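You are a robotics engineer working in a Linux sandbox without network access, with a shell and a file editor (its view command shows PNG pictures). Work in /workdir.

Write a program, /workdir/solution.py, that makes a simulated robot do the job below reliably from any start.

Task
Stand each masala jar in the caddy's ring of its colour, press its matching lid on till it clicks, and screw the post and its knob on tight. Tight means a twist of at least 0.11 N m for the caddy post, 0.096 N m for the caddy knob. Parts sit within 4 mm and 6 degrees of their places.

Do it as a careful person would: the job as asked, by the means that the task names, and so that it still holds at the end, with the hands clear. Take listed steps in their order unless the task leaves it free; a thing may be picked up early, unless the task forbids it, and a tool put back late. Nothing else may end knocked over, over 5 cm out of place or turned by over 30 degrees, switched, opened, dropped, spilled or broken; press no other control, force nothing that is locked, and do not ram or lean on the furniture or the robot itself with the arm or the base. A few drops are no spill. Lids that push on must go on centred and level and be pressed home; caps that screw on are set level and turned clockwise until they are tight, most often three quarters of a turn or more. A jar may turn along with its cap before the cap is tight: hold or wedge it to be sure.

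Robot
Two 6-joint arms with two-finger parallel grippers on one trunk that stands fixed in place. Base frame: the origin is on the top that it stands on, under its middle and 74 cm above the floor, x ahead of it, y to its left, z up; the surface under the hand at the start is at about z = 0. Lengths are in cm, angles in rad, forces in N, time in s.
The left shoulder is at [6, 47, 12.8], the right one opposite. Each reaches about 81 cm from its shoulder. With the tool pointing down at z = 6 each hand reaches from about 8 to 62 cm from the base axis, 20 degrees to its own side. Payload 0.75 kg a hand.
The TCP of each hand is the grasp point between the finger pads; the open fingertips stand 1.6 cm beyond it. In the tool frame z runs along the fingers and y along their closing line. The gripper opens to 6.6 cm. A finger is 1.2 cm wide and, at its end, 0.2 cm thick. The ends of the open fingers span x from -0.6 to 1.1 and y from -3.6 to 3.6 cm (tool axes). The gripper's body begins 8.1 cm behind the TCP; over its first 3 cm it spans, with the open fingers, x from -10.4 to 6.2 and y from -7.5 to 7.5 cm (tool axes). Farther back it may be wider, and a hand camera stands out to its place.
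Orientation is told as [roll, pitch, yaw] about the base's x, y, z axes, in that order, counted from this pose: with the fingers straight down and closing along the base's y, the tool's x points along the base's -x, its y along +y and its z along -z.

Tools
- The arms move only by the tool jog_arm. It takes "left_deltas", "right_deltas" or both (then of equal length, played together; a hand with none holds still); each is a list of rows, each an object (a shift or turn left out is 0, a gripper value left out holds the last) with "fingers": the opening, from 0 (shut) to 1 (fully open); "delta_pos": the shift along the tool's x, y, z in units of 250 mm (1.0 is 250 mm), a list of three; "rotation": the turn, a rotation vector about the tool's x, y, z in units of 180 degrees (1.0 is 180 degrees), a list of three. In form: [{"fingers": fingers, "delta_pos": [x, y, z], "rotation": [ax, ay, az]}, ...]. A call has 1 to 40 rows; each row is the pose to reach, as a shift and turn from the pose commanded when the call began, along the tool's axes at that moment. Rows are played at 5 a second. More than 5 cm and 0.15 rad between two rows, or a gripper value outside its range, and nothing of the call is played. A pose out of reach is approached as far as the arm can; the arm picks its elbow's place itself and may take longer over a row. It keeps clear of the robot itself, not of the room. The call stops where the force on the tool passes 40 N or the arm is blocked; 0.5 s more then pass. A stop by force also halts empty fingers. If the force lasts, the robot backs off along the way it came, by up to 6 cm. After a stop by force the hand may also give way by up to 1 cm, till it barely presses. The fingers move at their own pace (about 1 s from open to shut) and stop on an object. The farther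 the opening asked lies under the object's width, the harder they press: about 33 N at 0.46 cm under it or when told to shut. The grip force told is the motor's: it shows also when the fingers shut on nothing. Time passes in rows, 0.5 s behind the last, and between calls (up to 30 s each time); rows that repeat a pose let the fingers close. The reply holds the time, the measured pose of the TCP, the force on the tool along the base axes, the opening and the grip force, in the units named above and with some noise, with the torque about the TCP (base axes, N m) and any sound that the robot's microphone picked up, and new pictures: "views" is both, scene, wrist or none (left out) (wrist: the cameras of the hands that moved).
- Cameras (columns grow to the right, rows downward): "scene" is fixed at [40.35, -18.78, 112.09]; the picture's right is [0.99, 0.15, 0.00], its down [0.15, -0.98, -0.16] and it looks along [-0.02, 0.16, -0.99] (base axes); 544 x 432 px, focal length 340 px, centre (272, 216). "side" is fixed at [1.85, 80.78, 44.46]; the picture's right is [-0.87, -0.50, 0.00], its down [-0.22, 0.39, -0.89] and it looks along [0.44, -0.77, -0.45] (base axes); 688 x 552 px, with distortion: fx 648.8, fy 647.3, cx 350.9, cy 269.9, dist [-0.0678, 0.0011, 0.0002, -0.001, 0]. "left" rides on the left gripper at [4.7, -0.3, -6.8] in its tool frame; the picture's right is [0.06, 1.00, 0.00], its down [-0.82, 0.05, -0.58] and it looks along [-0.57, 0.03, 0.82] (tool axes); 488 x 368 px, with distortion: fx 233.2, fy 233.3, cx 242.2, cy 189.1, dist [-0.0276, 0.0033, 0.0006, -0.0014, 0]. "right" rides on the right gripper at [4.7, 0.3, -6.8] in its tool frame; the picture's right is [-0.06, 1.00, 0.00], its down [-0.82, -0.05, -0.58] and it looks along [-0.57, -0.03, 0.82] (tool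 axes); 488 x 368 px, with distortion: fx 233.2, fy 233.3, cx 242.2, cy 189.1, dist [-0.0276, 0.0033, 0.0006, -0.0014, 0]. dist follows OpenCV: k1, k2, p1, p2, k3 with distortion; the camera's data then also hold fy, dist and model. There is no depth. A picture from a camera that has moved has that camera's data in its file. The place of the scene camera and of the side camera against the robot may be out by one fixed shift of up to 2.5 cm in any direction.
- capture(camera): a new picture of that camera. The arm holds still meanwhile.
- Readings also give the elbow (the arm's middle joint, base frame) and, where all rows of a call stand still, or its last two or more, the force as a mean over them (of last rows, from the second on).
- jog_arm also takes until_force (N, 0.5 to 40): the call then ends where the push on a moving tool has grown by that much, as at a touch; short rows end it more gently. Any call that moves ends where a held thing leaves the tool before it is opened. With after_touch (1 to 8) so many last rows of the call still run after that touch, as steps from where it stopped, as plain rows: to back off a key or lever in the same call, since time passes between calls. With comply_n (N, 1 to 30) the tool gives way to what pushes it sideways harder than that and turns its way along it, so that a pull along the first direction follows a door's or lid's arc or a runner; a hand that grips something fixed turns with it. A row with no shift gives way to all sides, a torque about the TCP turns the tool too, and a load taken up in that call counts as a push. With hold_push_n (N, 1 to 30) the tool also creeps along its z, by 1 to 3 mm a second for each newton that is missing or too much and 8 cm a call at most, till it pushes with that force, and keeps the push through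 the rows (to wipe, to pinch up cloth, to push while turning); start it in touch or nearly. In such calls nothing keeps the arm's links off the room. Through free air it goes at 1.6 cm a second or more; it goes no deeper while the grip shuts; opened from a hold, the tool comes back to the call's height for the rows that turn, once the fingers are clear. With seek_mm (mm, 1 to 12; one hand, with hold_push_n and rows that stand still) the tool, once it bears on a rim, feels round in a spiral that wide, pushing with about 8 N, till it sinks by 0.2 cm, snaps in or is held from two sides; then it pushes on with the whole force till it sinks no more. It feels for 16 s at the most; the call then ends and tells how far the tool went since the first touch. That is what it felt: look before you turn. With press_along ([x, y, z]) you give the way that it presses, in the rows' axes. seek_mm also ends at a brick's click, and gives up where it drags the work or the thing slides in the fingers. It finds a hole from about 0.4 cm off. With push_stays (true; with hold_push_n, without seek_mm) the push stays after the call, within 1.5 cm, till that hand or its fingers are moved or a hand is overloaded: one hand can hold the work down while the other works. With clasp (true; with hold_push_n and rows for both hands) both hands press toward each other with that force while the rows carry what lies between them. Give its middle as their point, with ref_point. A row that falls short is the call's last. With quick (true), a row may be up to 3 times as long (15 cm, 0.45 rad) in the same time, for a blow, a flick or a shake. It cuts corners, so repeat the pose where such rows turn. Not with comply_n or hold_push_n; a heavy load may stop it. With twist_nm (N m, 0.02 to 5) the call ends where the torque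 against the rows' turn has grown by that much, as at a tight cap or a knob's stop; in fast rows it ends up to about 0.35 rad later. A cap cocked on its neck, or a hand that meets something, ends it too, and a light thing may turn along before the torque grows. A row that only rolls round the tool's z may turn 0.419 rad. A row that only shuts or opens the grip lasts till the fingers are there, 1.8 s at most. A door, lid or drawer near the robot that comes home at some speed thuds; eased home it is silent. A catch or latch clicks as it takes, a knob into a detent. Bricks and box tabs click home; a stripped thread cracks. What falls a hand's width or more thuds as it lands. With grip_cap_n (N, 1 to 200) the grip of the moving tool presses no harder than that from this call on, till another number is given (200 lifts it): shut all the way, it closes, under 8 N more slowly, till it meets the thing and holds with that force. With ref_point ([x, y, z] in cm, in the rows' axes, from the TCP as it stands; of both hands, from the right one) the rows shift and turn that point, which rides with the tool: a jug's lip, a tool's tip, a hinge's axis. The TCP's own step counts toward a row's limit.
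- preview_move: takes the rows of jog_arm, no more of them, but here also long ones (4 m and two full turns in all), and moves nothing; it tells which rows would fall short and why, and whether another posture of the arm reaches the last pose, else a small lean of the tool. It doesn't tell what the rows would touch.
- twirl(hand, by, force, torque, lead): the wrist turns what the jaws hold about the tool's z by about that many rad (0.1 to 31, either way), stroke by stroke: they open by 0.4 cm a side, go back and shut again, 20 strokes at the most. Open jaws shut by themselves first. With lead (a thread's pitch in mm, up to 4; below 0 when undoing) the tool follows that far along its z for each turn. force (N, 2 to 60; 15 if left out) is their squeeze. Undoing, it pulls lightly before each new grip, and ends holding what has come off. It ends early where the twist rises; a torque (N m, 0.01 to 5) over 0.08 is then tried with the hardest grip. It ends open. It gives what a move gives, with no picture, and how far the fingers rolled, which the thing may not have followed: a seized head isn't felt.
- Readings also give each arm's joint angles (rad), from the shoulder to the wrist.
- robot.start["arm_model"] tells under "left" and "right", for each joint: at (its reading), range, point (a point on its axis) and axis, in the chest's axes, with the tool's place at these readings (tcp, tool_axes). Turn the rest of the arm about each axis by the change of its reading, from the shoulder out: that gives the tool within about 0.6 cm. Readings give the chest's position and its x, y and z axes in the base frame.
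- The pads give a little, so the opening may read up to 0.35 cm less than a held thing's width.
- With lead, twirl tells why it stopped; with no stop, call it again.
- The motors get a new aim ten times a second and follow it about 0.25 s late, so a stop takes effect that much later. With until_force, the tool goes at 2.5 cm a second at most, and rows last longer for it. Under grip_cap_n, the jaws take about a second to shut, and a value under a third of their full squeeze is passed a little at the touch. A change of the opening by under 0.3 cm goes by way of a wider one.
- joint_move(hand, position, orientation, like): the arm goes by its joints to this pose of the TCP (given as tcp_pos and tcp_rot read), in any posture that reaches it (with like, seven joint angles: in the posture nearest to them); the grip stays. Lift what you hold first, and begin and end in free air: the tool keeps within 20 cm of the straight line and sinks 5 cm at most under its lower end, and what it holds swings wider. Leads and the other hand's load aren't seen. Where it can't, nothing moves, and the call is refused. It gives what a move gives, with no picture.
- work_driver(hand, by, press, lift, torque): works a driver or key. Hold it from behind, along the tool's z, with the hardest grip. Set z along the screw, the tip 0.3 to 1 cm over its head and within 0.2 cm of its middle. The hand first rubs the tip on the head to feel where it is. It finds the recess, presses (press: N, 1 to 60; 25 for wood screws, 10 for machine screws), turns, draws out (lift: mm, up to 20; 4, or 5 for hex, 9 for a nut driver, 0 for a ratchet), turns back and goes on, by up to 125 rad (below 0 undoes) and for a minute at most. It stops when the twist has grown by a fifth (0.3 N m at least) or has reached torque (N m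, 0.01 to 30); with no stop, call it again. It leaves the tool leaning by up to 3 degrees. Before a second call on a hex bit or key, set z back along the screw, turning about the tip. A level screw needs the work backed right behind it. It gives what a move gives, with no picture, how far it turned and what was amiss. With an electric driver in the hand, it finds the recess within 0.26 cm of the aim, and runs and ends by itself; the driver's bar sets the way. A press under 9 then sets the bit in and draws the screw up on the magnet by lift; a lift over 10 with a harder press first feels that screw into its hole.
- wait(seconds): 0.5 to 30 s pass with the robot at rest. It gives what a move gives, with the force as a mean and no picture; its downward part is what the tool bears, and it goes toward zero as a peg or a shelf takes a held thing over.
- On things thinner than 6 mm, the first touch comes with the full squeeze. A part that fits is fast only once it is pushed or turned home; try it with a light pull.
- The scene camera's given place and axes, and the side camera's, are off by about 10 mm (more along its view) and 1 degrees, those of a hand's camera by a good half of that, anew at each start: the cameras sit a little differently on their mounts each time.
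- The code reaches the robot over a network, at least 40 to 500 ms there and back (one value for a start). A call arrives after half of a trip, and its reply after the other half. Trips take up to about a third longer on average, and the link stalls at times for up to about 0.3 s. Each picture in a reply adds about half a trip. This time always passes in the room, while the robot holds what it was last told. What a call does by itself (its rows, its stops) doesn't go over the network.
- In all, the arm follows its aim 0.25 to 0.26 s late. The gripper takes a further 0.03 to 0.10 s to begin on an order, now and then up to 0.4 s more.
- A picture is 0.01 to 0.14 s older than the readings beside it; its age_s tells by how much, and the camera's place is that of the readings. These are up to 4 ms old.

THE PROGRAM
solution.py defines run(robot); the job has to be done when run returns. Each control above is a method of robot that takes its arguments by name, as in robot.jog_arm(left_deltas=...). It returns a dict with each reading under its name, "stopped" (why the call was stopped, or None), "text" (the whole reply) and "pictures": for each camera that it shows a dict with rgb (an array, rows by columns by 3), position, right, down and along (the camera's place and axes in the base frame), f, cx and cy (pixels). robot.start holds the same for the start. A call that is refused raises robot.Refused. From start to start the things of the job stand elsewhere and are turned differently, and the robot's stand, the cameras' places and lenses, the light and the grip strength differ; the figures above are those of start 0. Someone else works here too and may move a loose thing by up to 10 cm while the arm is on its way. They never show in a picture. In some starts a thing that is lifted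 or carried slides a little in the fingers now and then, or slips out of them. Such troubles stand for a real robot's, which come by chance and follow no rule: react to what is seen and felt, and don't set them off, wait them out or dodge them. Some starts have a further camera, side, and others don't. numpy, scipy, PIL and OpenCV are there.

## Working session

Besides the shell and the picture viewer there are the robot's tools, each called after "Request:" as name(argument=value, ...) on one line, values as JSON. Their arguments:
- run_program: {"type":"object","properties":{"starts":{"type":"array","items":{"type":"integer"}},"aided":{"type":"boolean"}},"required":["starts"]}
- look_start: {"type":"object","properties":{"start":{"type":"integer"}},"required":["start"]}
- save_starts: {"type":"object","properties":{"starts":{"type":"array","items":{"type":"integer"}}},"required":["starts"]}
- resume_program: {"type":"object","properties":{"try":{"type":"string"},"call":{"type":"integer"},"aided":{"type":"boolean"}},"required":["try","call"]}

Start 0 reads:
t: 0.0
left_tcp_pos: [32.81, 12.93, 21.43]
left_tcp_rot: [0.014, 0.01, -0.005]
left_force: [0.3, 0.8, -0.4]
left_ft_torque: [-0.04, -0.01, 0.04]
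left_width: 6.62
left_grip_force: 0.1
left_joint angles: [0.904, 0.269, 0.0, 1.26, 0.0, 1.63, 0.899]
left_elbow: [14.56, 36.48, 40.36]
right_tcp_pos: [33.26, -11.6, 24.18]
right_tcp_rot: [-0.012, 0.012, 0.005]
right_force: [-0.1, -0.4, -1.1]
right_ft_torque: [0.0, 0.01, 0.0]
right_width: 6.6
right_grip_force: 0.0
right_joint angles: [0.913, 0.332, 0.0, 1.073, 0.003, 1.754, 0.908]
right_elbow: [15.38, -34.66, 39.36]
chest position: [-0.0, 0.01, 12.8]
chest axes: [[1.0, 0.0, 0.0], [0.0, 1.0, 0.0], [0.0, 0.0, 1.0]]
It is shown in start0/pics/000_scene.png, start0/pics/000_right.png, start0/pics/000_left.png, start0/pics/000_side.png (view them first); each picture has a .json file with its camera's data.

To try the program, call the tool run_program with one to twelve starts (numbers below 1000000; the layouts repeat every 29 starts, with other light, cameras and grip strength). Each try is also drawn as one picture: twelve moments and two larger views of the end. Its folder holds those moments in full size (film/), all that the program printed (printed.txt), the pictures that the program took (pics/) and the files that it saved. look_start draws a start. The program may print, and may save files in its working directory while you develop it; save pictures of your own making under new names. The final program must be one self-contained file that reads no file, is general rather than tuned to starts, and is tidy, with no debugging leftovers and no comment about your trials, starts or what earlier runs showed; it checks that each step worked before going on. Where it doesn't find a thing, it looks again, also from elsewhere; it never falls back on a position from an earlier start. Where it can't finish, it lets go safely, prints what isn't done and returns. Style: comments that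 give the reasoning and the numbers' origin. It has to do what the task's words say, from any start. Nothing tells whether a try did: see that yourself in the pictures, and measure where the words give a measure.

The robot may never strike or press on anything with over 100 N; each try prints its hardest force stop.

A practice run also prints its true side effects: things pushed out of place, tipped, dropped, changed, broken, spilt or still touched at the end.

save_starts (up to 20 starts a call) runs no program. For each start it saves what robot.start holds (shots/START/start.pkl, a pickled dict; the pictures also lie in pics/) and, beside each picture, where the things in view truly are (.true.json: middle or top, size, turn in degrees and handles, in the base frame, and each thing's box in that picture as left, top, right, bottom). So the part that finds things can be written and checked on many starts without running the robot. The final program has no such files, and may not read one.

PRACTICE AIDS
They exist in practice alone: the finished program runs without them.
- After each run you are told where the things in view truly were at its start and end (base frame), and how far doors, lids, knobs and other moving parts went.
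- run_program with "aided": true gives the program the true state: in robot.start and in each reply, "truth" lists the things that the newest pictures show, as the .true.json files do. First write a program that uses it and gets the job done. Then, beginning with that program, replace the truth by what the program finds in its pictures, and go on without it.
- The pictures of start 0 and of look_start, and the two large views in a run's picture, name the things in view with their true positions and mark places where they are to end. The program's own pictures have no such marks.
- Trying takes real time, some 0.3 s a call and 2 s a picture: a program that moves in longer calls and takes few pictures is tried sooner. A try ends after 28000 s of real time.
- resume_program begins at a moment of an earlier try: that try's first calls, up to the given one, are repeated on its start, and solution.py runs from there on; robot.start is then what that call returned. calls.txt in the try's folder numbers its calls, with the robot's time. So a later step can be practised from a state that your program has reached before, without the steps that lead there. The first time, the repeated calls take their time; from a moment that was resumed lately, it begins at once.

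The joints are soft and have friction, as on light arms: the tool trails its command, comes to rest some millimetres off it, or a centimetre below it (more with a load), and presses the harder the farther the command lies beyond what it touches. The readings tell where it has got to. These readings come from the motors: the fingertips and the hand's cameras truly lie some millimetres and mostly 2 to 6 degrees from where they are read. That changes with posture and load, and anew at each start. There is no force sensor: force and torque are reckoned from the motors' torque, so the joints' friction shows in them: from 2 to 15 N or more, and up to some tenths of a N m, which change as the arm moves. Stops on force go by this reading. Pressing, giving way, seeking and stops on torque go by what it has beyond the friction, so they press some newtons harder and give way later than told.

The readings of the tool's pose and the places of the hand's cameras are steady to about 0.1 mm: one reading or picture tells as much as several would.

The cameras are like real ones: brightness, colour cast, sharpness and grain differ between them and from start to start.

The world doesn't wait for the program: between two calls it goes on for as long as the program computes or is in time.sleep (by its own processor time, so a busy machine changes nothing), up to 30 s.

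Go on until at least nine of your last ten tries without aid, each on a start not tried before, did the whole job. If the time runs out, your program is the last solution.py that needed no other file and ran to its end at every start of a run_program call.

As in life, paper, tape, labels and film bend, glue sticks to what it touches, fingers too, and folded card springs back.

```bash
cd /workdir; ls -laR . | head -50; for f in start0/pics/*.json; do echo $f; cat $f; echo; done; nproc; free -g; python3 -c "import sys, numpy, scipy, cv2, PIL; print(sys.version, numpy.__version__, scipy.__version__, cv2.__version__, PIL.__version__)"; pip list 2>/dev/null
```

```text
.:
total 16
drwxr-xr-x  4 agent agent 4096 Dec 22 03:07 .
drwxr-xr-x 22 root  root  4096 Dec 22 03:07 ..
drwxr-xr-x  2 agent agent 4096 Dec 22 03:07 pics
drwxr-xr-x  3 agent agent 4096 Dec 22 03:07 start0

./pics:
total 8
drwxr-xr-x 2 agent agent 4096 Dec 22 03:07 .
drwxr-xr-x 4 agent agent 4096 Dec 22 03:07 ..

./start0:
total 12
drwxr-xr-x 3 agent agent 4096 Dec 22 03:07 .
drwxr-xr-x 4 agent agent 4096 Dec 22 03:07 ..
drwxr-xr-x 2 agent agent 4096 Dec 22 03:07 pics

./start0/pics:
total 1312
drwxr-xr-x 2 agent agent   4096 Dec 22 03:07 .
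drwxr-xr-x 3 agent agent   4096 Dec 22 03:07 ..
-rw-r--r-- 1 agent agent    272 Jan  1  1970 000_left.json
-rw-r--r-- 1 agent agent 238003 Jan  1  1970 000_left.png
-rw-r--r-- 1 agent agent    275 Jan  1  1970 000_right.json
-rw-r--r-- 1 agent agent 238451 Jan  1  1970 000_right.png
-rw-r--r-- 1 agent agent    196 Jan  1  1970 000_scene.json
-rw-r--r-- 1 agent agent 348364 Jan  1  1970 000_scene.png
-rw-r--r-- 1 agent agent    273 Jan  1  1970 000_side.json
-rw-r--r-- 1 agent agent 480015 Jan  1  1970 000_side.png
start0/pics/000_left.json
{"position": [28.27, 12.54, 28.32], "right": [-0.0562, 0.9984, 0.0123], "down": [0.823, 0.0393, 0.5667], "along": [0.5653, 0.042, -0.8238], "f": 233.2, "cx": 242.2, "cy": 189.1, "fy": 233.3, "dist": [-0.0276, 0.0033, 0.0006, -0.0014, 0], "model": "radial", "age_s": 0.043}
start0/pics/000_right.json
{"position": [28.61, -11.18, 31.14], "right": [0.0545, 0.9984, -0.0135], "down": [0.8245, -0.0374, 0.5647], "along": [0.5632, -0.042, -0.8252], "f": 233.2, "cx": 242.2, "cy": 189.1, "fy": 233.3, "dist": [-0.0276, 0.0033, 0.0006, -0.0014, 0], "model": "radial", "age_s": 0.05}
start0/pics/000_scene.json
{"position": [40.35, -18.78, 112.09], "right": [0.9891, 0.1475, 0.0], "down": [0.1456, -0.9761, -0.1612], "along": [-0.0238, 0.1594, -0.9869], "f": 339.7, "cx": 272.0, "cy": 216.0, "age_s": 0.114}
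start0/pics/000_side.json
{"position": [1.85, 80.78, 44.46], "right": [-0.8688, -0.4951, 0.0], "down": [-0.2241, 0.3933, -0.8917], "along": [0.4415, -0.7747, -0.4527], "f": 648.8, "cx": 350.9, "cy": 269.9, "fy": 647.3, "dist": [-0.0678, 0.0011, 0.0002, -0.001, 0], "model": "radial", "age_s": 0.089}
2
               total        used        free      shared  buff/cache   available
Mem:               3           0           3           0           0           3
Swap:              0           0           0
3.13.15 (main, Aug  5 2026, 12:25:43) [GCC 15.3.0] 2.3.5 1.16.1 4.12.0 12.3.0
```

View /workdir/start0/pics/000_scene.png

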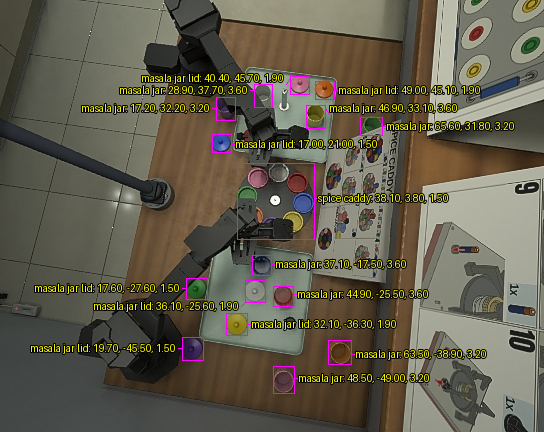

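View /workdir/start0/pics/000_right.png

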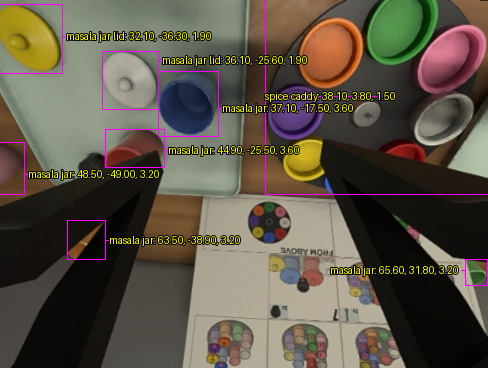

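View /workdir/start0/pics/000_left.png

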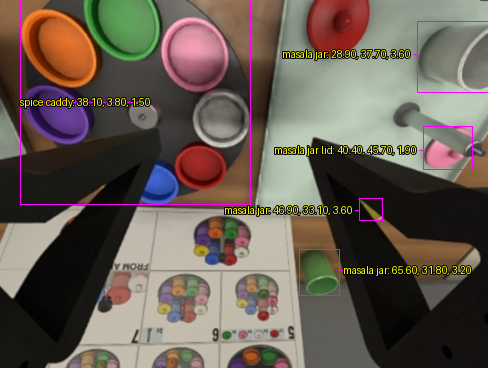

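View /workdir/start0/pics/000_side.png

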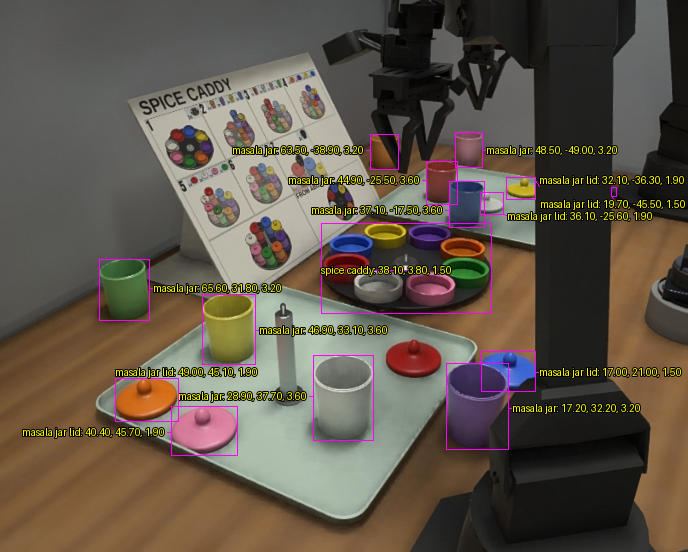

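Request:
save_starts(starts=[0,1,2,3,4,5,6,7,8,9,10,11,12,13,14,15,16,17,18,19])

```text
shots/0: start.pkl, pics/000_scene.true.json, pics/000_right.true.json, pics/000_left.true.json, pics/000_side.true.json
shots/1: start.pkl, pics/000_scene.true.json, pics/000_right.true.json, pics/000_left.true.json, pics/000_side.true.json
shots/2: start.pkl, pics/000_scene.true.json, pics/000_right.true.json, pics/000_left.true.json, pics/000_side.true.json
shots/3: start.pkl, pics/000_scene.true.json, pics/000_right.true.json, pics/000_left.true.json, pics/000_side.true.json
shots/4: start.pkl, pics/000_scene.true.json, pics/000_right.true.json, pics/000_left.true.json, pics/000_side.true.json
shots/5: start.pkl, pics/000_scene.true.json, pics/000_right.true.json, pics/000_left.true.json, pics/000_side.true.json
shots/6: start.pkl, pics/000_scene.true.json, pics/000_right.true.json, pics/000_left.true.json, pics/000_side.true.json
shots/7: start.pkl, pics/000_scene.true.json, pics/000_right.true.json, pics/000_left.true.json, pics/000_side.true.json
shots/8: start.pkl, pics/000_scene.true.json, pics/000_right.true.json, pics/000_left.true.json, pics/000_side.true.json
shots/9: start.pkl, pics/000_scene.true.json, pics/000_right.true.json, pics/000_left.true.json, pics/000_side.true.json
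shots/10: start.pkl, pics/000_scene.true.json, pics/000_right.true.json, pics/000_left.true.json, pics/000_side.true.json
shots/11: start.pkl, pics/000_scene.true.json, pics/000_right.true.json, pics/000_left.true.json, pics/000_side.true.json
shots/12: start.pkl, pics/000_scene.true.json, pics/000_right.true.json, pics/000_left.true.json, pics/000_side.true.json
shots/13: start.pkl, pics/000_scene.true.json, pics/000_right.true.json, pics/000_left.true.json, pics/000_side.true.json
shots/14: start.pkl, pics/000_scene.true.json, pics/000_right.true.json, pics/000_left.true.json, pics/000_side.true.json
shots/15: start.pkl, pics/000_scene.true.json, pics/000_right.true.json, pics/000_left.true.json, pics/000_side.true.json
shots/16: start.pkl, pics/000_scene.true.json, pics/000_right.true.json, pics/000_left.true.json, pics/000_side.true.json
shots/17: start.pkl, pics/000_scene.true.json, pics/000_right.true.json, pics/000_left.true.json, pics/000_side.true.json
shots/18: start.pkl, pics/000_scene.true.json, pics/000_right.true.json, pics/000_left.true.json, pics/000_side.true.json
shots/19: start.pkl, pics/000_scene.true.json, pics/000_right.true.json, pics/000_left.true.json, pics/000_side.true.json
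```

Request:
save_starts(starts=[20,21,22,23,24,25,26,27,28])

```text
shots/20: start.pkl, pics/000_scene.true.json, pics/000_right.true.json, pics/000_left.true.json, pics/000_side.true.json
shots/21: start.pkl, pics/000_scene.true.json, pics/000_right.true.json, pics/000_left.true.json, pics/000_side.true.json
shots/22: start.pkl, pics/000_scene.true.json, pics/000_right.true.json, pics/000_left.true.json, pics/000_side.true.json
shots/23: start.pkl, pics/000_scene.true.json, pics/000_right.true.json, pics/000_left.true.json, pics/000_side.true.json
shots/24: start.pkl, pics/000_scene.true.json, pics/000_right.true.json, pics/000_left.true.json, pics/000_side.true.json
shots/25: start.pkl, pics/000_scene.true.json, pics/000_right.true.json, pics/000_left.true.json, pics/000_side.true.json
shots/26: start.pkl, pics/000_scene.true.json, pics/000_right.true.json, pics/000_left.true.json, pics/000_side.true.json
shots/27: start.pkl, pics/000_scene.true.json, pics/000_right.true.json, pics/000_left.true.json, pics/000_side.true.json
shots/28: start.pkl, pics/000_scene.true.json, pics/000_right.true.json, pics/000_left.true.json, pics/000_side.true.json
```

```bash
cd /workdir; ls -R shots/0; cat shots/0/pics/000_scene.true.json; echo; python3 -c "
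import pickle
s=pickle.load(open('shots/0/start.pkl','rb'))
for k,v in s.items():
    if k=='pictures':
        for c,p in v.items(): print(c,{a:(b if a!='rgb' else b.shape) for a,b in p.items()})
    else: print(k,':',v)
"
```

```text
shots/0:
pics
start.pkl

shots/0/pics:
000_left.json
000_left.png
000_left.true.json
000_right.json
000_right.png
000_right.true.json
000_scene.json
000_scene.png
000_scene.true.json
000_side.json
000_side.png
000_side.true.json
{"time_s": 0.0, "things": [{"name": "spice caddy", "centre": [38.1, 3.8, 1.5], "size": [25.0, 25.0, 3.0], "yaw": -89.0, "tilt": 0, "foot_top_z": [0.0, 3.0], "box": [237, 163, 314, 239]}, {"name": "masala jar", "centre": [37.1, -17.5, 3.6], "size": [5.7, 5.7, 6.4], "yaw": -90.0, "tilt": 0, "foot_top_z": [0.4, 6.8], "box": [252, 255, 271, 275]}, {"name": "masala jar", "centre": [46.9, 33.1, 3.6], "size": [5.7, 5.7, 6.4], "yaw": -50.0, "tilt": 0, "foot_top_z": [0.4, 6.8], "box": [306, 105, 325, 128]}, {"name": "masala jar", "centre": [17.2, 32.2, 3.2], "size": [5.7, 5.7, 6.4], "yaw": -63.0, "tilt": 0, "foot_top_z": [0.0, 6.4], "box": [216, 97, 235, 120]}, {"name": "masala jar", "centre": [63.5, -38.9, 3.2], "size": [5.7, 5.7, 6.4], "yaw": 54.0, "tilt": 0, "foot_top_z": [0.0, 6.4], "box": [328, 340, 351, 364]}, {"name": "masala jar", "centre": [65.6, 31.8, 3.2], "size": [5.7, 5.7, 6.4], "yaw": -177.0, "tilt": 0, "foot_top_z": [0.0, 6.4], "box": [360, 117, 382, 135]}, {"name": "masala jar", "centre": [48.5, -49.0, 3.2], "size": [5.7, 5.7, 6.4], "yaw": 138.0, "tilt": 0, "foot_top_z": [0.0, 6.4], "box": [273, 366, 294, 393]}, {"name": "masala jar", "centre": [28.9, 37.7, 3.6], "size": [5.7, 5.7, 6.4], "yaw": -28.0, "tilt": 0, "foot_top_z": [0.4, 6.8], "box": [254, 84, 272, 107]}, {"name": "masala jar", "centre": [44.9, -25.5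, 3.6], "size": [5.7, 5.7, 6.4], "yaw": 73.0, "tilt": 0, "foot_top_z": [0.4, 6.8], "box": [273, 286, 293, 306]}, {"name": "masala jar lid", "centre": [17.0, 21.0, 1.5], "size": [6.4, 6.4, 3.0], "yaw": 1.0, "tilt": 0, "foot_top_z": [0.0, 3.0], "box": [212, 134, 231, 152]}, {"name": "masala jar lid", "centre": [32.1, -36.3, 1.9], "size": [6.4, 6.4, 3.0], "yaw": 77.0, "tilt": 0, "foot_top_z": [0.4, 3.4], "box": [226, 313, 247, 335]}, {"name": "masala jar lid", "centre": [19.7, -45.5, 1.5], "size": [6.4, 6.4, 3.0], "yaw": 85.0, "tilt": 0, "foot_top_z": [0.0, 3.0], "box": [182, 337, 203, 360]}, {"name": "masala jar lid", "centre": [49.0, 45.1, 1.9], "size": [6.4, 6.4, 3.0], "yaw": 18.0, "tilt": 0, "foot_top_z": [0.4, 3.4], "box": [315, 81, 334, 99]}, {"name": "masala jar lid", "centre": [17.6, -27.6, 1.5], "size": [6.4, 6.4, 3.0], "yaw": -98.0, "tilt": 0, "foot_top_z": [0.0, 3.0], "box": [186, 278, 207, 299]}, {"name": "masala jar lid", "centre": [40.4, 45.7, 1.9], "size": [6.4, 6.4, 3.0], "yaw": 92.0, "tilt": 0, "foot_top_z": [0.4, 3.4], "box": [290, 76, 309, 94]}, {"name": "masala jar lid", "centre": [36.1, -25.6, 1.9], "size": [6.4, 6.4, 3.0], "yaw": -10.0, "tilt": 0, "foot_top_z": [0.4, 3.4], "box": [245, 280, 265, 302]}]}
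stopped : None
text : t: 0.0
left_tcp_pos: [32.81, 12.93, 21.43]
left_tcp_rot: [0.014, 0.01, -0.005]
left_force: [0.3, 0.8, -0.4]
left_ft_torque: [-0.04, -0.01, 0.04]
left_width: 6.62
left_grip_force: 0.1
left_joint angles: [0.904, 0.269, 0.0, 1.26, 0.0, 1.63, 0.899]
left_elbow: [14.56, 36.48, 40.36]
right_tcp_pos: [33.26, -11.6, 24.18]
right_tcp_rot: [-0.012, 0.012, 0.005]
right_force: [-0.1, -0.4, -1.1]
right_ft_torque: [0.0, 0.01, 0.0]
right_width: 6.6
right_grip_force: 0.0
right_joint angles: [0.913, 0.332, 0.0, 1.073, 0.003, 1.754, 0.908]
right_elbow: [15.38, -34.66, 39.36]
chest position: [-0.0, 0.01, 12.8]
chest axes: [[1.0, 0.0, 0.0], [0.0, 1.0, 0.0], [0.0, 0.0, 1.0]]
t : 0.0
left_tcp_pos : [32.81, 12.93, 21.43]
left_tcp_rot : [0.014, 0.01, -0.005]
left_force : [0.3, 0.8, -0.4]
left_ft_torque : [-0.04, -0.01, 0.04]
left_width : 6.62
left_grip_force : 0.1
left_joint angles : [0.904, 0.269, 0.0, 1.26, 0.0, 1.63, 0.899]
left_elbow : [14.56, 36.48, 40.36]
right_tcp_pos : [33.26, -11.6, 24.18]
right_tcp_rot : [-0.012, 0.012, 0.005]
right_force : [-0.1, -0.4, -1.1]
right_ft_torque : [0.0, 0.01, 0.0]
right_width : 6.6
right_grip_force : 0.0
right_joint angles : [0.913, 0.332, 0.0, 1.073, 0.003, 1.754, 0.908]
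right_elbow : [15.38, -34.66, 39.36]
chest position : [-0.0, 0.01, 12.8]
chest axes : [[1.0, 0.0, 0.0], [0.0, 1.0, 0.0], [0.0, 0.0, 1.0]]
scene {'position': array([ 40.35, -18.78, 112.09]), 'right': array([0.9891, 0.1475, 0.    ]), 'down': array([ 0.1456, -0.9761, -0.1612]), 'along': array([-0.0238,  0.1594, -0.9869]), 'f': 339.7, 'cx': 272.0, 'cy': 216.0, 'age_s': 0.114, 'rgb': (432, 544, 3)}
right {'position': array([ 28.61, -11.18,  31.14]), 'right': array([ 0.0545,  0.9984, -0.0135]), 'down': array([ 0.8245, -0.0374,  0.5647]), 'along': array([ 0.5632, -0.042 , -0.8252]), 'f': 233.2, 'cx': 242.2, 'cy': 189.1, 'fy': 233.3, 'dist': array([-0.0276,  0.0033,  0.0006, -0.0014,  0.    ]), 'model': 'radial', 'age_s': 0.05, 'rgb': (368, 488, 3)}
left {'position': array([28.27, 12.54, 28.32]), 'right': array([-0.0562,  0.9984,  0.0123]), 'down': array([0.823 , 0.0393, 0.5667]), 'along': array([ 0.5653,  0.042 , -0.8238]), 'f': 233.2, 'cx': 242.2, 'cy': 189.1, 'fy': 233.3, 'dist': array([-0.0276,  0.0033,  0.0006, -0.0014,  0.    ]), 'model': 'radial', 'age_s': 0.043, 'rgb': (368, 488, 3)}
side {'position': array([ 1.85, 80.78, 44.46]), 'right': array([-0.8688, -0.4951,  0.    ]), 'down': array([-0.2241,  0.3933, -0.8917]), 'along': array([ 0.4415, -0.7747, -0.4527]), 'f': 648.8, 'cx': 350.9, 'cy': 269.9, 'fy': 647.3, 'dist': array([-0.0678,  0.0011,  0.0002, -0.001 ,  0.    ]), 'model': 'radial', 'age_s': 0.089, 'rgb': (552, 688, 3)}
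arm_model : {'left': {'at': [0.9046, 0.2693, 0.0, 1.25943, 0.0, 1.62979, 0.89919], 'range': [[-3.05433, 3.05433], [-1.81514, 1.22173], [0.0, 0.0], [0.03491, 3.10669], [-3.05433, 3.05433], [-1.8326, 2.19911], [-3.05433, 3.05433]], 'point': [[6.0, 47.0, -4.8], [6.0, 47.0, 0.0], [6.0, 47.0, 0.0], [14.48, 36.21, 27.34], [26.83, 20.5, 28.18], [33.01, 12.65, 28.6], [32.9, 12.79, 18.13]], 'axis': [[0.0, 0.0, -1.0], [0.7861, 0.6181, 0.0], [0.0, 0.0, 0.0], [0.7861, 0.6181, 0.0], [-0.6175, 0.7854, -0.0421], [0.7861, 0.6181, 0.0001], [0.0104, -0.0133, 0.9999]], 'slides': [False, False, False, False, False, False, False], 'tcp': [32.81, 12.92, 8.63], 'tool_axes': [[-0.9999, 0.0044, 0.0096], [0.0045, 0.9999, 0.0133], [-0.0096, 0.0133, -0.9999]]}, 'right': {'at': [0.91316, 0.33249, 0.0, 1.07285, 0.00314, 1.75336, 0.90844], 'range': [[-3.05433, 3.05433], [-1.81514, 1.22173], [0.0, 0.0], [0.03491, 3.10669], [-3.05433, 3.05433], [-1.8326, 2.19911], [-3.05433, 3.05433]], 'point': [[6.0, -47.0, -4.8], [6.0, -47.0, 0.0], [6.0, -47.0, 0.0], [15.43, -34.8, 26.42], [27.48, -19.19, 29.71], [33.51, -11.38, 31.36], [33.38, -11.5, 20.89]], 'axis': [[0.0, 0.0, 1.0], [-0.7914, 0.6113, 0.0], [0.0, 0.0, 0.0], [-0.7914, 0.6113, 0.0], [0.6029, 0.7806, 0.1648], [-0.7917, 0.6109, 0.0031], [-0.0128, -0.0115, -0.9999]], 'slides': [False, False, False, False, False, False, False], 'tcp': [33.26, -11.61, 11.39], 'tool_axes': [[-0.9999, -0.0044, 0.0121], [-0.0045, 0.9999, -0.0114], [-0.012, -0.0115, -0.9999]]}}
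```

```bash
cd /workdir; mkdir -p dev tmp; cat > dev/up.py <<'E'
import sys, cv2
# up.py in out scale [x0 y0 x1 y1]
im=cv2.imread(sys.argv[1]); s=float(sys.argv[3])
if len(sys.argv)>4:
    x0,y0,x1,y1=map(int,sys.argv[4:8]); im=im[y0:y1,x0:x1]
cv2.imwrite(sys.argv[2],cv2.resize(im,None,fx=s,fy=s,interpolation=cv2.INTER_CUBIC))
E
python3 dev/up.py shots/0/pics/000_side.png tmp/a.png 3 90 40 560 470
python3 dev/up.py shots/0/pics/000_scene.png tmp/b.png 4 160 50 430 410
python3 dev/up.py shots/0/pics/000_left.png tmp/c.png 3
python3 dev/up.py shots/0/pics/000_right.png tmp/d.png 3
python3 - <<'E'
import json,glob,collections
names=collections.Counter()
for s in range(29):
    seen={}
    for c in ['scene','side','left','right']:
        try: t=json.load(open(f'shots/{s}/pics/000_{c}.true.json'))
        except: continue
        for th in t['things']:
            seen[(th['name'],tuple(th['centre']))]=th
    cnt=collections.Counter(k[0] for k in seen)
    print(s,dict(cnt))
    for k,th in seen.items():
        if k[0] not in('masala jar','masala jar lid'): print('    ',{a:b for a,b in th.items() if a!='box'})
    print('     sizes',set((k[0],tuple(th['size']),th['tilt']) for k,th in seen.items() if 'jar' in k[0]))
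E
```

```text
0 {'spice caddy': 1, 'masala jar': 8, 'masala jar lid': 7}
     {'name': 'spice caddy', 'centre': [38.1, 3.8, 1.5], 'size': [25.0, 25.0, 3.0], 'yaw': -89.0, 'tilt': 0, 'foot_top_z': [0.0, 3.0]}
     sizes {('masala jar lid', (6.4, 6.4, 3.0), 0), ('masala jar', (5.7, 5.7, 6.4), 0)}
1 {'spice caddy': 1, 'masala jar': 8, 'masala jar lid': 7}
     {'name': 'spice caddy', 'centre': [33.2, -2.3, 1.5], 'size': [25.0, 25.0, 3.0], 'yaw': -90.0, 'tilt': 0, 'foot_top_z': [0.0, 3.0]}
     sizes {('masala jar lid', (6.4, 6.4, 3.0), 0), ('masala jar', (5.7, 5.7, 6.4), 0)}
2 {'spice caddy': 1, 'masala jar': 7, 'masala jar lid': 8}
     {'name': 'spice caddy', 'centre': [39.6, -6.5, 1.5], 'size': [25.0, 25.0, 3.0], 'yaw': -90.0, 'tilt': 0, 'foot_top_z': [0.0, 3.0]}
     sizes {('masala jar lid', (6.4, 6.4, 3.0), 0), ('masala jar', (5.7, 5.7, 6.4), 0)}
3 {'spice caddy': 1, 'masala jar': 8, 'masala jar lid': 7}
     {'name': 'spice caddy', 'centre': [39.6, 3.5, 1.5], 'size': [25.0, 25.0, 3.0], 'yaw': -90.0, 'tilt': 0, 'foot_top_z': [0.0, 3.0]}
     sizes {('masala jar lid', (6.4, 6.4, 3.0), 0), ('masala jar', (5.7, 5.7, 6.4), 0)}
4 {'spice caddy': 1, 'masala jar': 8, 'masala jar lid': 7}
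     {'name': 'spice caddy', 'centre': [38.1, 3.9, 1.5], 'size': [25.0, 25.0, 3.0], 'yaw': -88.0, 'tilt': 0, 'foot_top_z': [0.0, 3.0]}
     sizes {('masala jar lid', (6.4, 6.4, 3.0), 0), ('masala jar', (5.7, 5.7, 6.4), 0)}
5 {'spice caddy': 1, 'masala jar': 8, 'masala jar lid': 7}
     {'name': 'spice caddy', 'centre': [39.6, -1.5, 1.5], 'size': [25.0, 25.0, 3.0], 'yaw': -90.0, 'tilt': 0, 'foot_top_z': [0.0, 3.0]}
     sizes {('masala jar lid', (6.4, 6.4, 3.0), 0), ('masala jar', (5.7, 5.7, 6.4), 0)}
6 {'spice caddy': 1, 'masala jar': 8, 'masala jar lid': 7}
     {'name': 'spice caddy', 'centre': [38.3, 3.8, 1.5], 'size': [25.0, 25.0, 3.0], 'yaw': -92.0, 'tilt': 0, 'foot_top_z': [0.0, 3.0]}
     sizes {('masala jar lid', (6.4, 6.4, 3.0), 0), ('masala jar', (5.7, 5.7, 6.4), 0)}
7 {'spice caddy': 1, 'masala jar': 8, 'masala jar lid': 7}
     {'name': 'spice caddy', 'centre': [39.6, -6.5, 1.5], 'size': [25.0, 25.0, 3.0], 'yaw': -90.0, 'tilt': 0, 'foot_top_z': [0.0, 3.0]}
     sizes {('masala jar lid', (6.4, 6.4, 3.0), 0), ('masala jar', (5.7, 5.7, 6.4), 0)}
8 {'spice caddy': 1, 'masala jar': 8, 'masala jar lid': 7}
     {'name': 'spice caddy', 'centre': [37.1, 3.5, 1.5], 'size': [25.0, 25.0, 3.0], 'yaw': -92.0, 'tilt': 0, 'foot_top_z': [0.0, 3.0]}
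     sizes {('masala jar lid', (6.4, 6.4, 3.0), 0), ('masala jar', (5.7, 5.7, 6.4), 0)}
9 {'spice caddy': 1, 'masala jar': 8, 'masala jar lid': 7}
     {'name': 'spice caddy', 'centre': [39.6, 3.5, 1.5], 'size': [25.0, 25.0, 3.0], 'yaw': -90.0, 'tilt': 0, 'foot_top_z': [0.0, 3.0]}
     sizes {('masala jar lid', (6.4, 6.4, 3.0), 0), ('masala jar', (5.7, 5.7, 6.4), 0)}
10 {'spice caddy': 1, 'masala jar': 8, 'masala jar lid': 7}
     {'name': 'spice caddy', 'centre': [37.4, 3.8, 1.5], 'size': [25.0, 25.0, 3.0], 'yaw': -91.0, 'tilt': 0, 'foot_top_z': [0.0, 3.0]}
     sizes {('masala jar lid', (6.4, 6.4, 3.0), 0), ('masala jar', (5.7, 5.7, 6.4), 0)}
11 {'spice caddy': 1, 'masala jar': 8, 'masala jar lid': 7}
     {'name': 'spice caddy', 'centre': [39.6, 3.5, 1.5], 'size': [25.0, 25.0, 3.0], 'yaw': -90.0, 'tilt': 0, 'foot_top_z': [0.0, 3.0]}
     sizes {('masala jar lid', (6.4, 6.4, 3.0), 0), ('masala jar', (5.7, 5.7, 6.4), 0)}
12 {'spice caddy': 1, 'masala jar': 8, 'masala jar lid': 7}
     {'name': 'spice caddy', 'centre': [32.2, -11.5, 1.5], 'size': [25.0, 25.0, 3.0], 'yaw': -93.0, 'tilt': 0, 'foot_top_z': [0.0, 3.0]}
     sizes {('masala jar lid', (6.4, 6.4, 3.0), 0), ('masala jar', (5.7, 5.7, 6.4), 0)}
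13 {'spice caddy': 1, 'masala jar': 8, 'masala jar lid': 7}
     {'name': 'spice caddy', 'centre': [34.6, -1.5, 1.5], 'size': [25.0, 25.0, 3.0], 'yaw': -90.0, 'tilt': 0, 'foot_top_z': [0.0, 3.0]}
     sizes {('masala jar lid', (6.4, 6.4, 3.0), 0), ('masala jar', (5.7, 5.7, 6.4), 0)}
14 {'spice caddy': 1, 'masala jar': 8, 'masala jar lid': 7}
     {'name': 'spice caddy', 'centre': [39.6, 3.5, 1.5], 'size': [25.0, 25.0, 3.0], 'yaw': -90.0, 'tilt': 0, 'foot_top_z': [0.0, 3.0]}
     sizes {('masala jar lid', (6.4, 6.4, 3.0), 0), ('masala jar', (5.7, 5.7, 6.4), 0)}
15 {'spice caddy': 1, 'masala jar': 8, 'masala jar lid': 7}
     {'name': 'spice caddy', 'centre': [39.4, -1.1, 1.5], 'size': [25.0, 25.0, 3.0], 'yaw': -90.0, 'tilt': 0, 'foot_top_z': [0.0, 3.0]}
     sizes {('masala jar lid', (6.4, 6.4, 3.0), 0), ('masala jar', (5.7, 5.7, 6.4), 0)}
16 {'spice caddy': 1, 'masala jar': 8, 'masala jar lid': 7}
     {'name': 'spice caddy', 'centre': [35.0, 4.1, 1.5], 'size': [25.0, 25.0, 3.0], 'yaw': -92.0, 'tilt': 0, 'foot_top_z': [0.0, 3.0]}
     sizes {('masala jar lid', (6.4, 6.4, 3.0), 0), ('masala jar', (5.7, 5.7, 6.4), 0)}
17 {'spice caddy': 1, 'masala jar': 8, 'masala jar lid': 7}
     {'name': 'spice caddy', 'centre': [39.6, -6.5, 1.5], 'size': [25.0, 25.0, 3.0], 'yaw': -90.0, 'tilt': 0, 'foot_top_z': [0.0, 3.0]}
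     sizes {('masala jar lid', (6.4, 6.4, 3.0), 0), ('masala jar', (5.7, 5.7, 6.4), 0)}
18 {'spice caddy': 1, 'masala jar': 8, 'masala jar lid': 7}
     {'name': 'spice caddy', 'centre': [39.6, -6.5, 1.5], 'size': [25.0, 25.0, 3.0], 'yaw': -90.0, 'tilt': 0, 'foot_top_z': [0.0, 3.0]}
     sizes {('masala jar lid', (6.4, 6.4, 3.0), 0), ('masala jar', (5.7, 5.7, 6.4), 0)}
19 {'spice caddy': 1, 'masala jar': 8, 'masala jar lid': 7}
     {'name': 'spice caddy', 'centre': [39.6, -11.5, 1.5], 'size': [25.0, 25.0, 3.0], 'yaw': -90.0, 'tilt': 0, 'foot_top_z': [0.0, 3.0]}
     sizes {('masala jar lid', (6.4, 6.4, 3.0), 0), ('masala jar', (5.7, 5.7, 6.4), 0)}
20 {'spice caddy': 1, 'masala jar': 8, 'masala jar lid': 7}
     {'name': 'spice caddy', 'centre': [39.6, -6.5, 1.5], 'size': [25.0, 25.0, 3.0], 'yaw': -90.0, 'tilt': 0, 'foot_top_z': [0.0, 3.0]}
     sizes {('masala jar lid', (6.4, 6.4, 3.0), 0), ('masala jar', (5.7, 5.7, 6.4), 0)}
21 {'spice caddy': 1, 'masala jar': 8, 'masala jar lid': 7}
     {'name': 'spice caddy', 'centre': [39.6, -1.5, 1.5], 'size': [25.0, 25.0, 3.0], 'yaw': -90.0, 'tilt': 0, 'foot_top_z': [0.0, 3.0]}
     sizes {('masala jar lid', (6.4, 6.4, 3.0), 0), ('masala jar', (5.7, 5.7, 6.4), 0)}
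22 {'spice caddy': 1, 'masala jar': 8, 'masala jar lid': 7}
     {'name': 'spice caddy', 'centre': [37.9, -6.1, 1.5], 'size': [25.0, 25.0, 3.0], 'yaw': -89.0, 'tilt': 0, 'foot_top_z': [0.0, 3.0]}
     sizes {('masala jar lid', (6.4, 6.4, 3.0), 0), ('masala jar', (5.7, 5.7, 6.4), 0)}
23 {'spice caddy': 1, 'masala jar': 8, 'masala jar lid': 7}
     {'name': 'spice caddy', 'centre': [38.1, 3.4, 1.5], 'size': [25.0, 25.0, 3.0], 'yaw': -88.0, 'tilt': 0, 'foot_top_z': [0.0, 3.0]}
     sizes {('masala jar lid', (6.4, 6.4, 3.0), 0), ('masala jar', (5.7, 5.7, 6.4), 0)}
24 {'spice caddy': 1, 'masala jar': 8, 'masala jar lid': 7}
     {'name': 'spice caddy', 'centre': [38.2, -6.7, 1.5], 'size': [25.0, 25.0, 3.0], 'yaw': -91.0, 'tilt': 0, 'foot_top_z': [0.0, 3.0]}
     sizes {('masala jar lid', (6.4, 6.4, 3.0), 0), ('masala jar', (5.7, 5.7, 6.4), 0)}
25 {'spice caddy': 1, 'masala jar': 8, 'masala jar lid': 7}
     {'name': 'spice caddy', 'centre': [38.8, 3.0, 1.5], 'size': [25.0, 25.0, 3.0], 'yaw': -92.0, 'tilt': 0, 'foot_top_z': [0.0, 3.0]}
     sizes {('masala jar lid', (6.4, 6.4, 3.0), 0), ('masala jar', (5.7, 5.7, 6.4), 0)}
26 {'spice caddy': 1, 'masala jar': 8, 'masala jar lid': 7}
     {'name': 'spice caddy', 'centre': [39.6, -6.5, 1.5], 'size': [25.0, 25.0, 3.0], 'yaw': -90.0, 'tilt': 0, 'foot_top_z': [0.0, 3.0]}
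     sizes {('masala jar lid', (6.4, 6.4, 3.0), 0), ('masala jar', (5.7, 5.7, 6.4), 0)}
27 {'spice caddy': 1, 'masala jar': 8, 'masala jar lid': 7}
     {'name': 'spice caddy', 'centre': [39.6, 3.5, 1.5], 'size': [25.0, 25.0, 3.0], 'yaw': -90.0, 'tilt': 0, 'foot_top_z': [0.0, 3.0]}
     sizes {('masala jar lid', (6.4, 6.4, 3.0), 0), ('masala jar', (5.7, 5.7, 6.4), 0)}
28 {'spice caddy': 1, 'masala jar': 8, 'masala jar lid': 7}
     {'name': 'spice caddy', 'centre': [37.4, 4.0, 1.5], 'size': [25.0, 25.0, 3.0], 'yaw': -90.0, 'tilt': 0, 'foot_top_z': [0.0, 3.0]}
     sizes {('masala jar lid', (6.4, 6.4, 3.0), 0), ('masala jar', (5.7, 5.7, 6.4), 0)}
```

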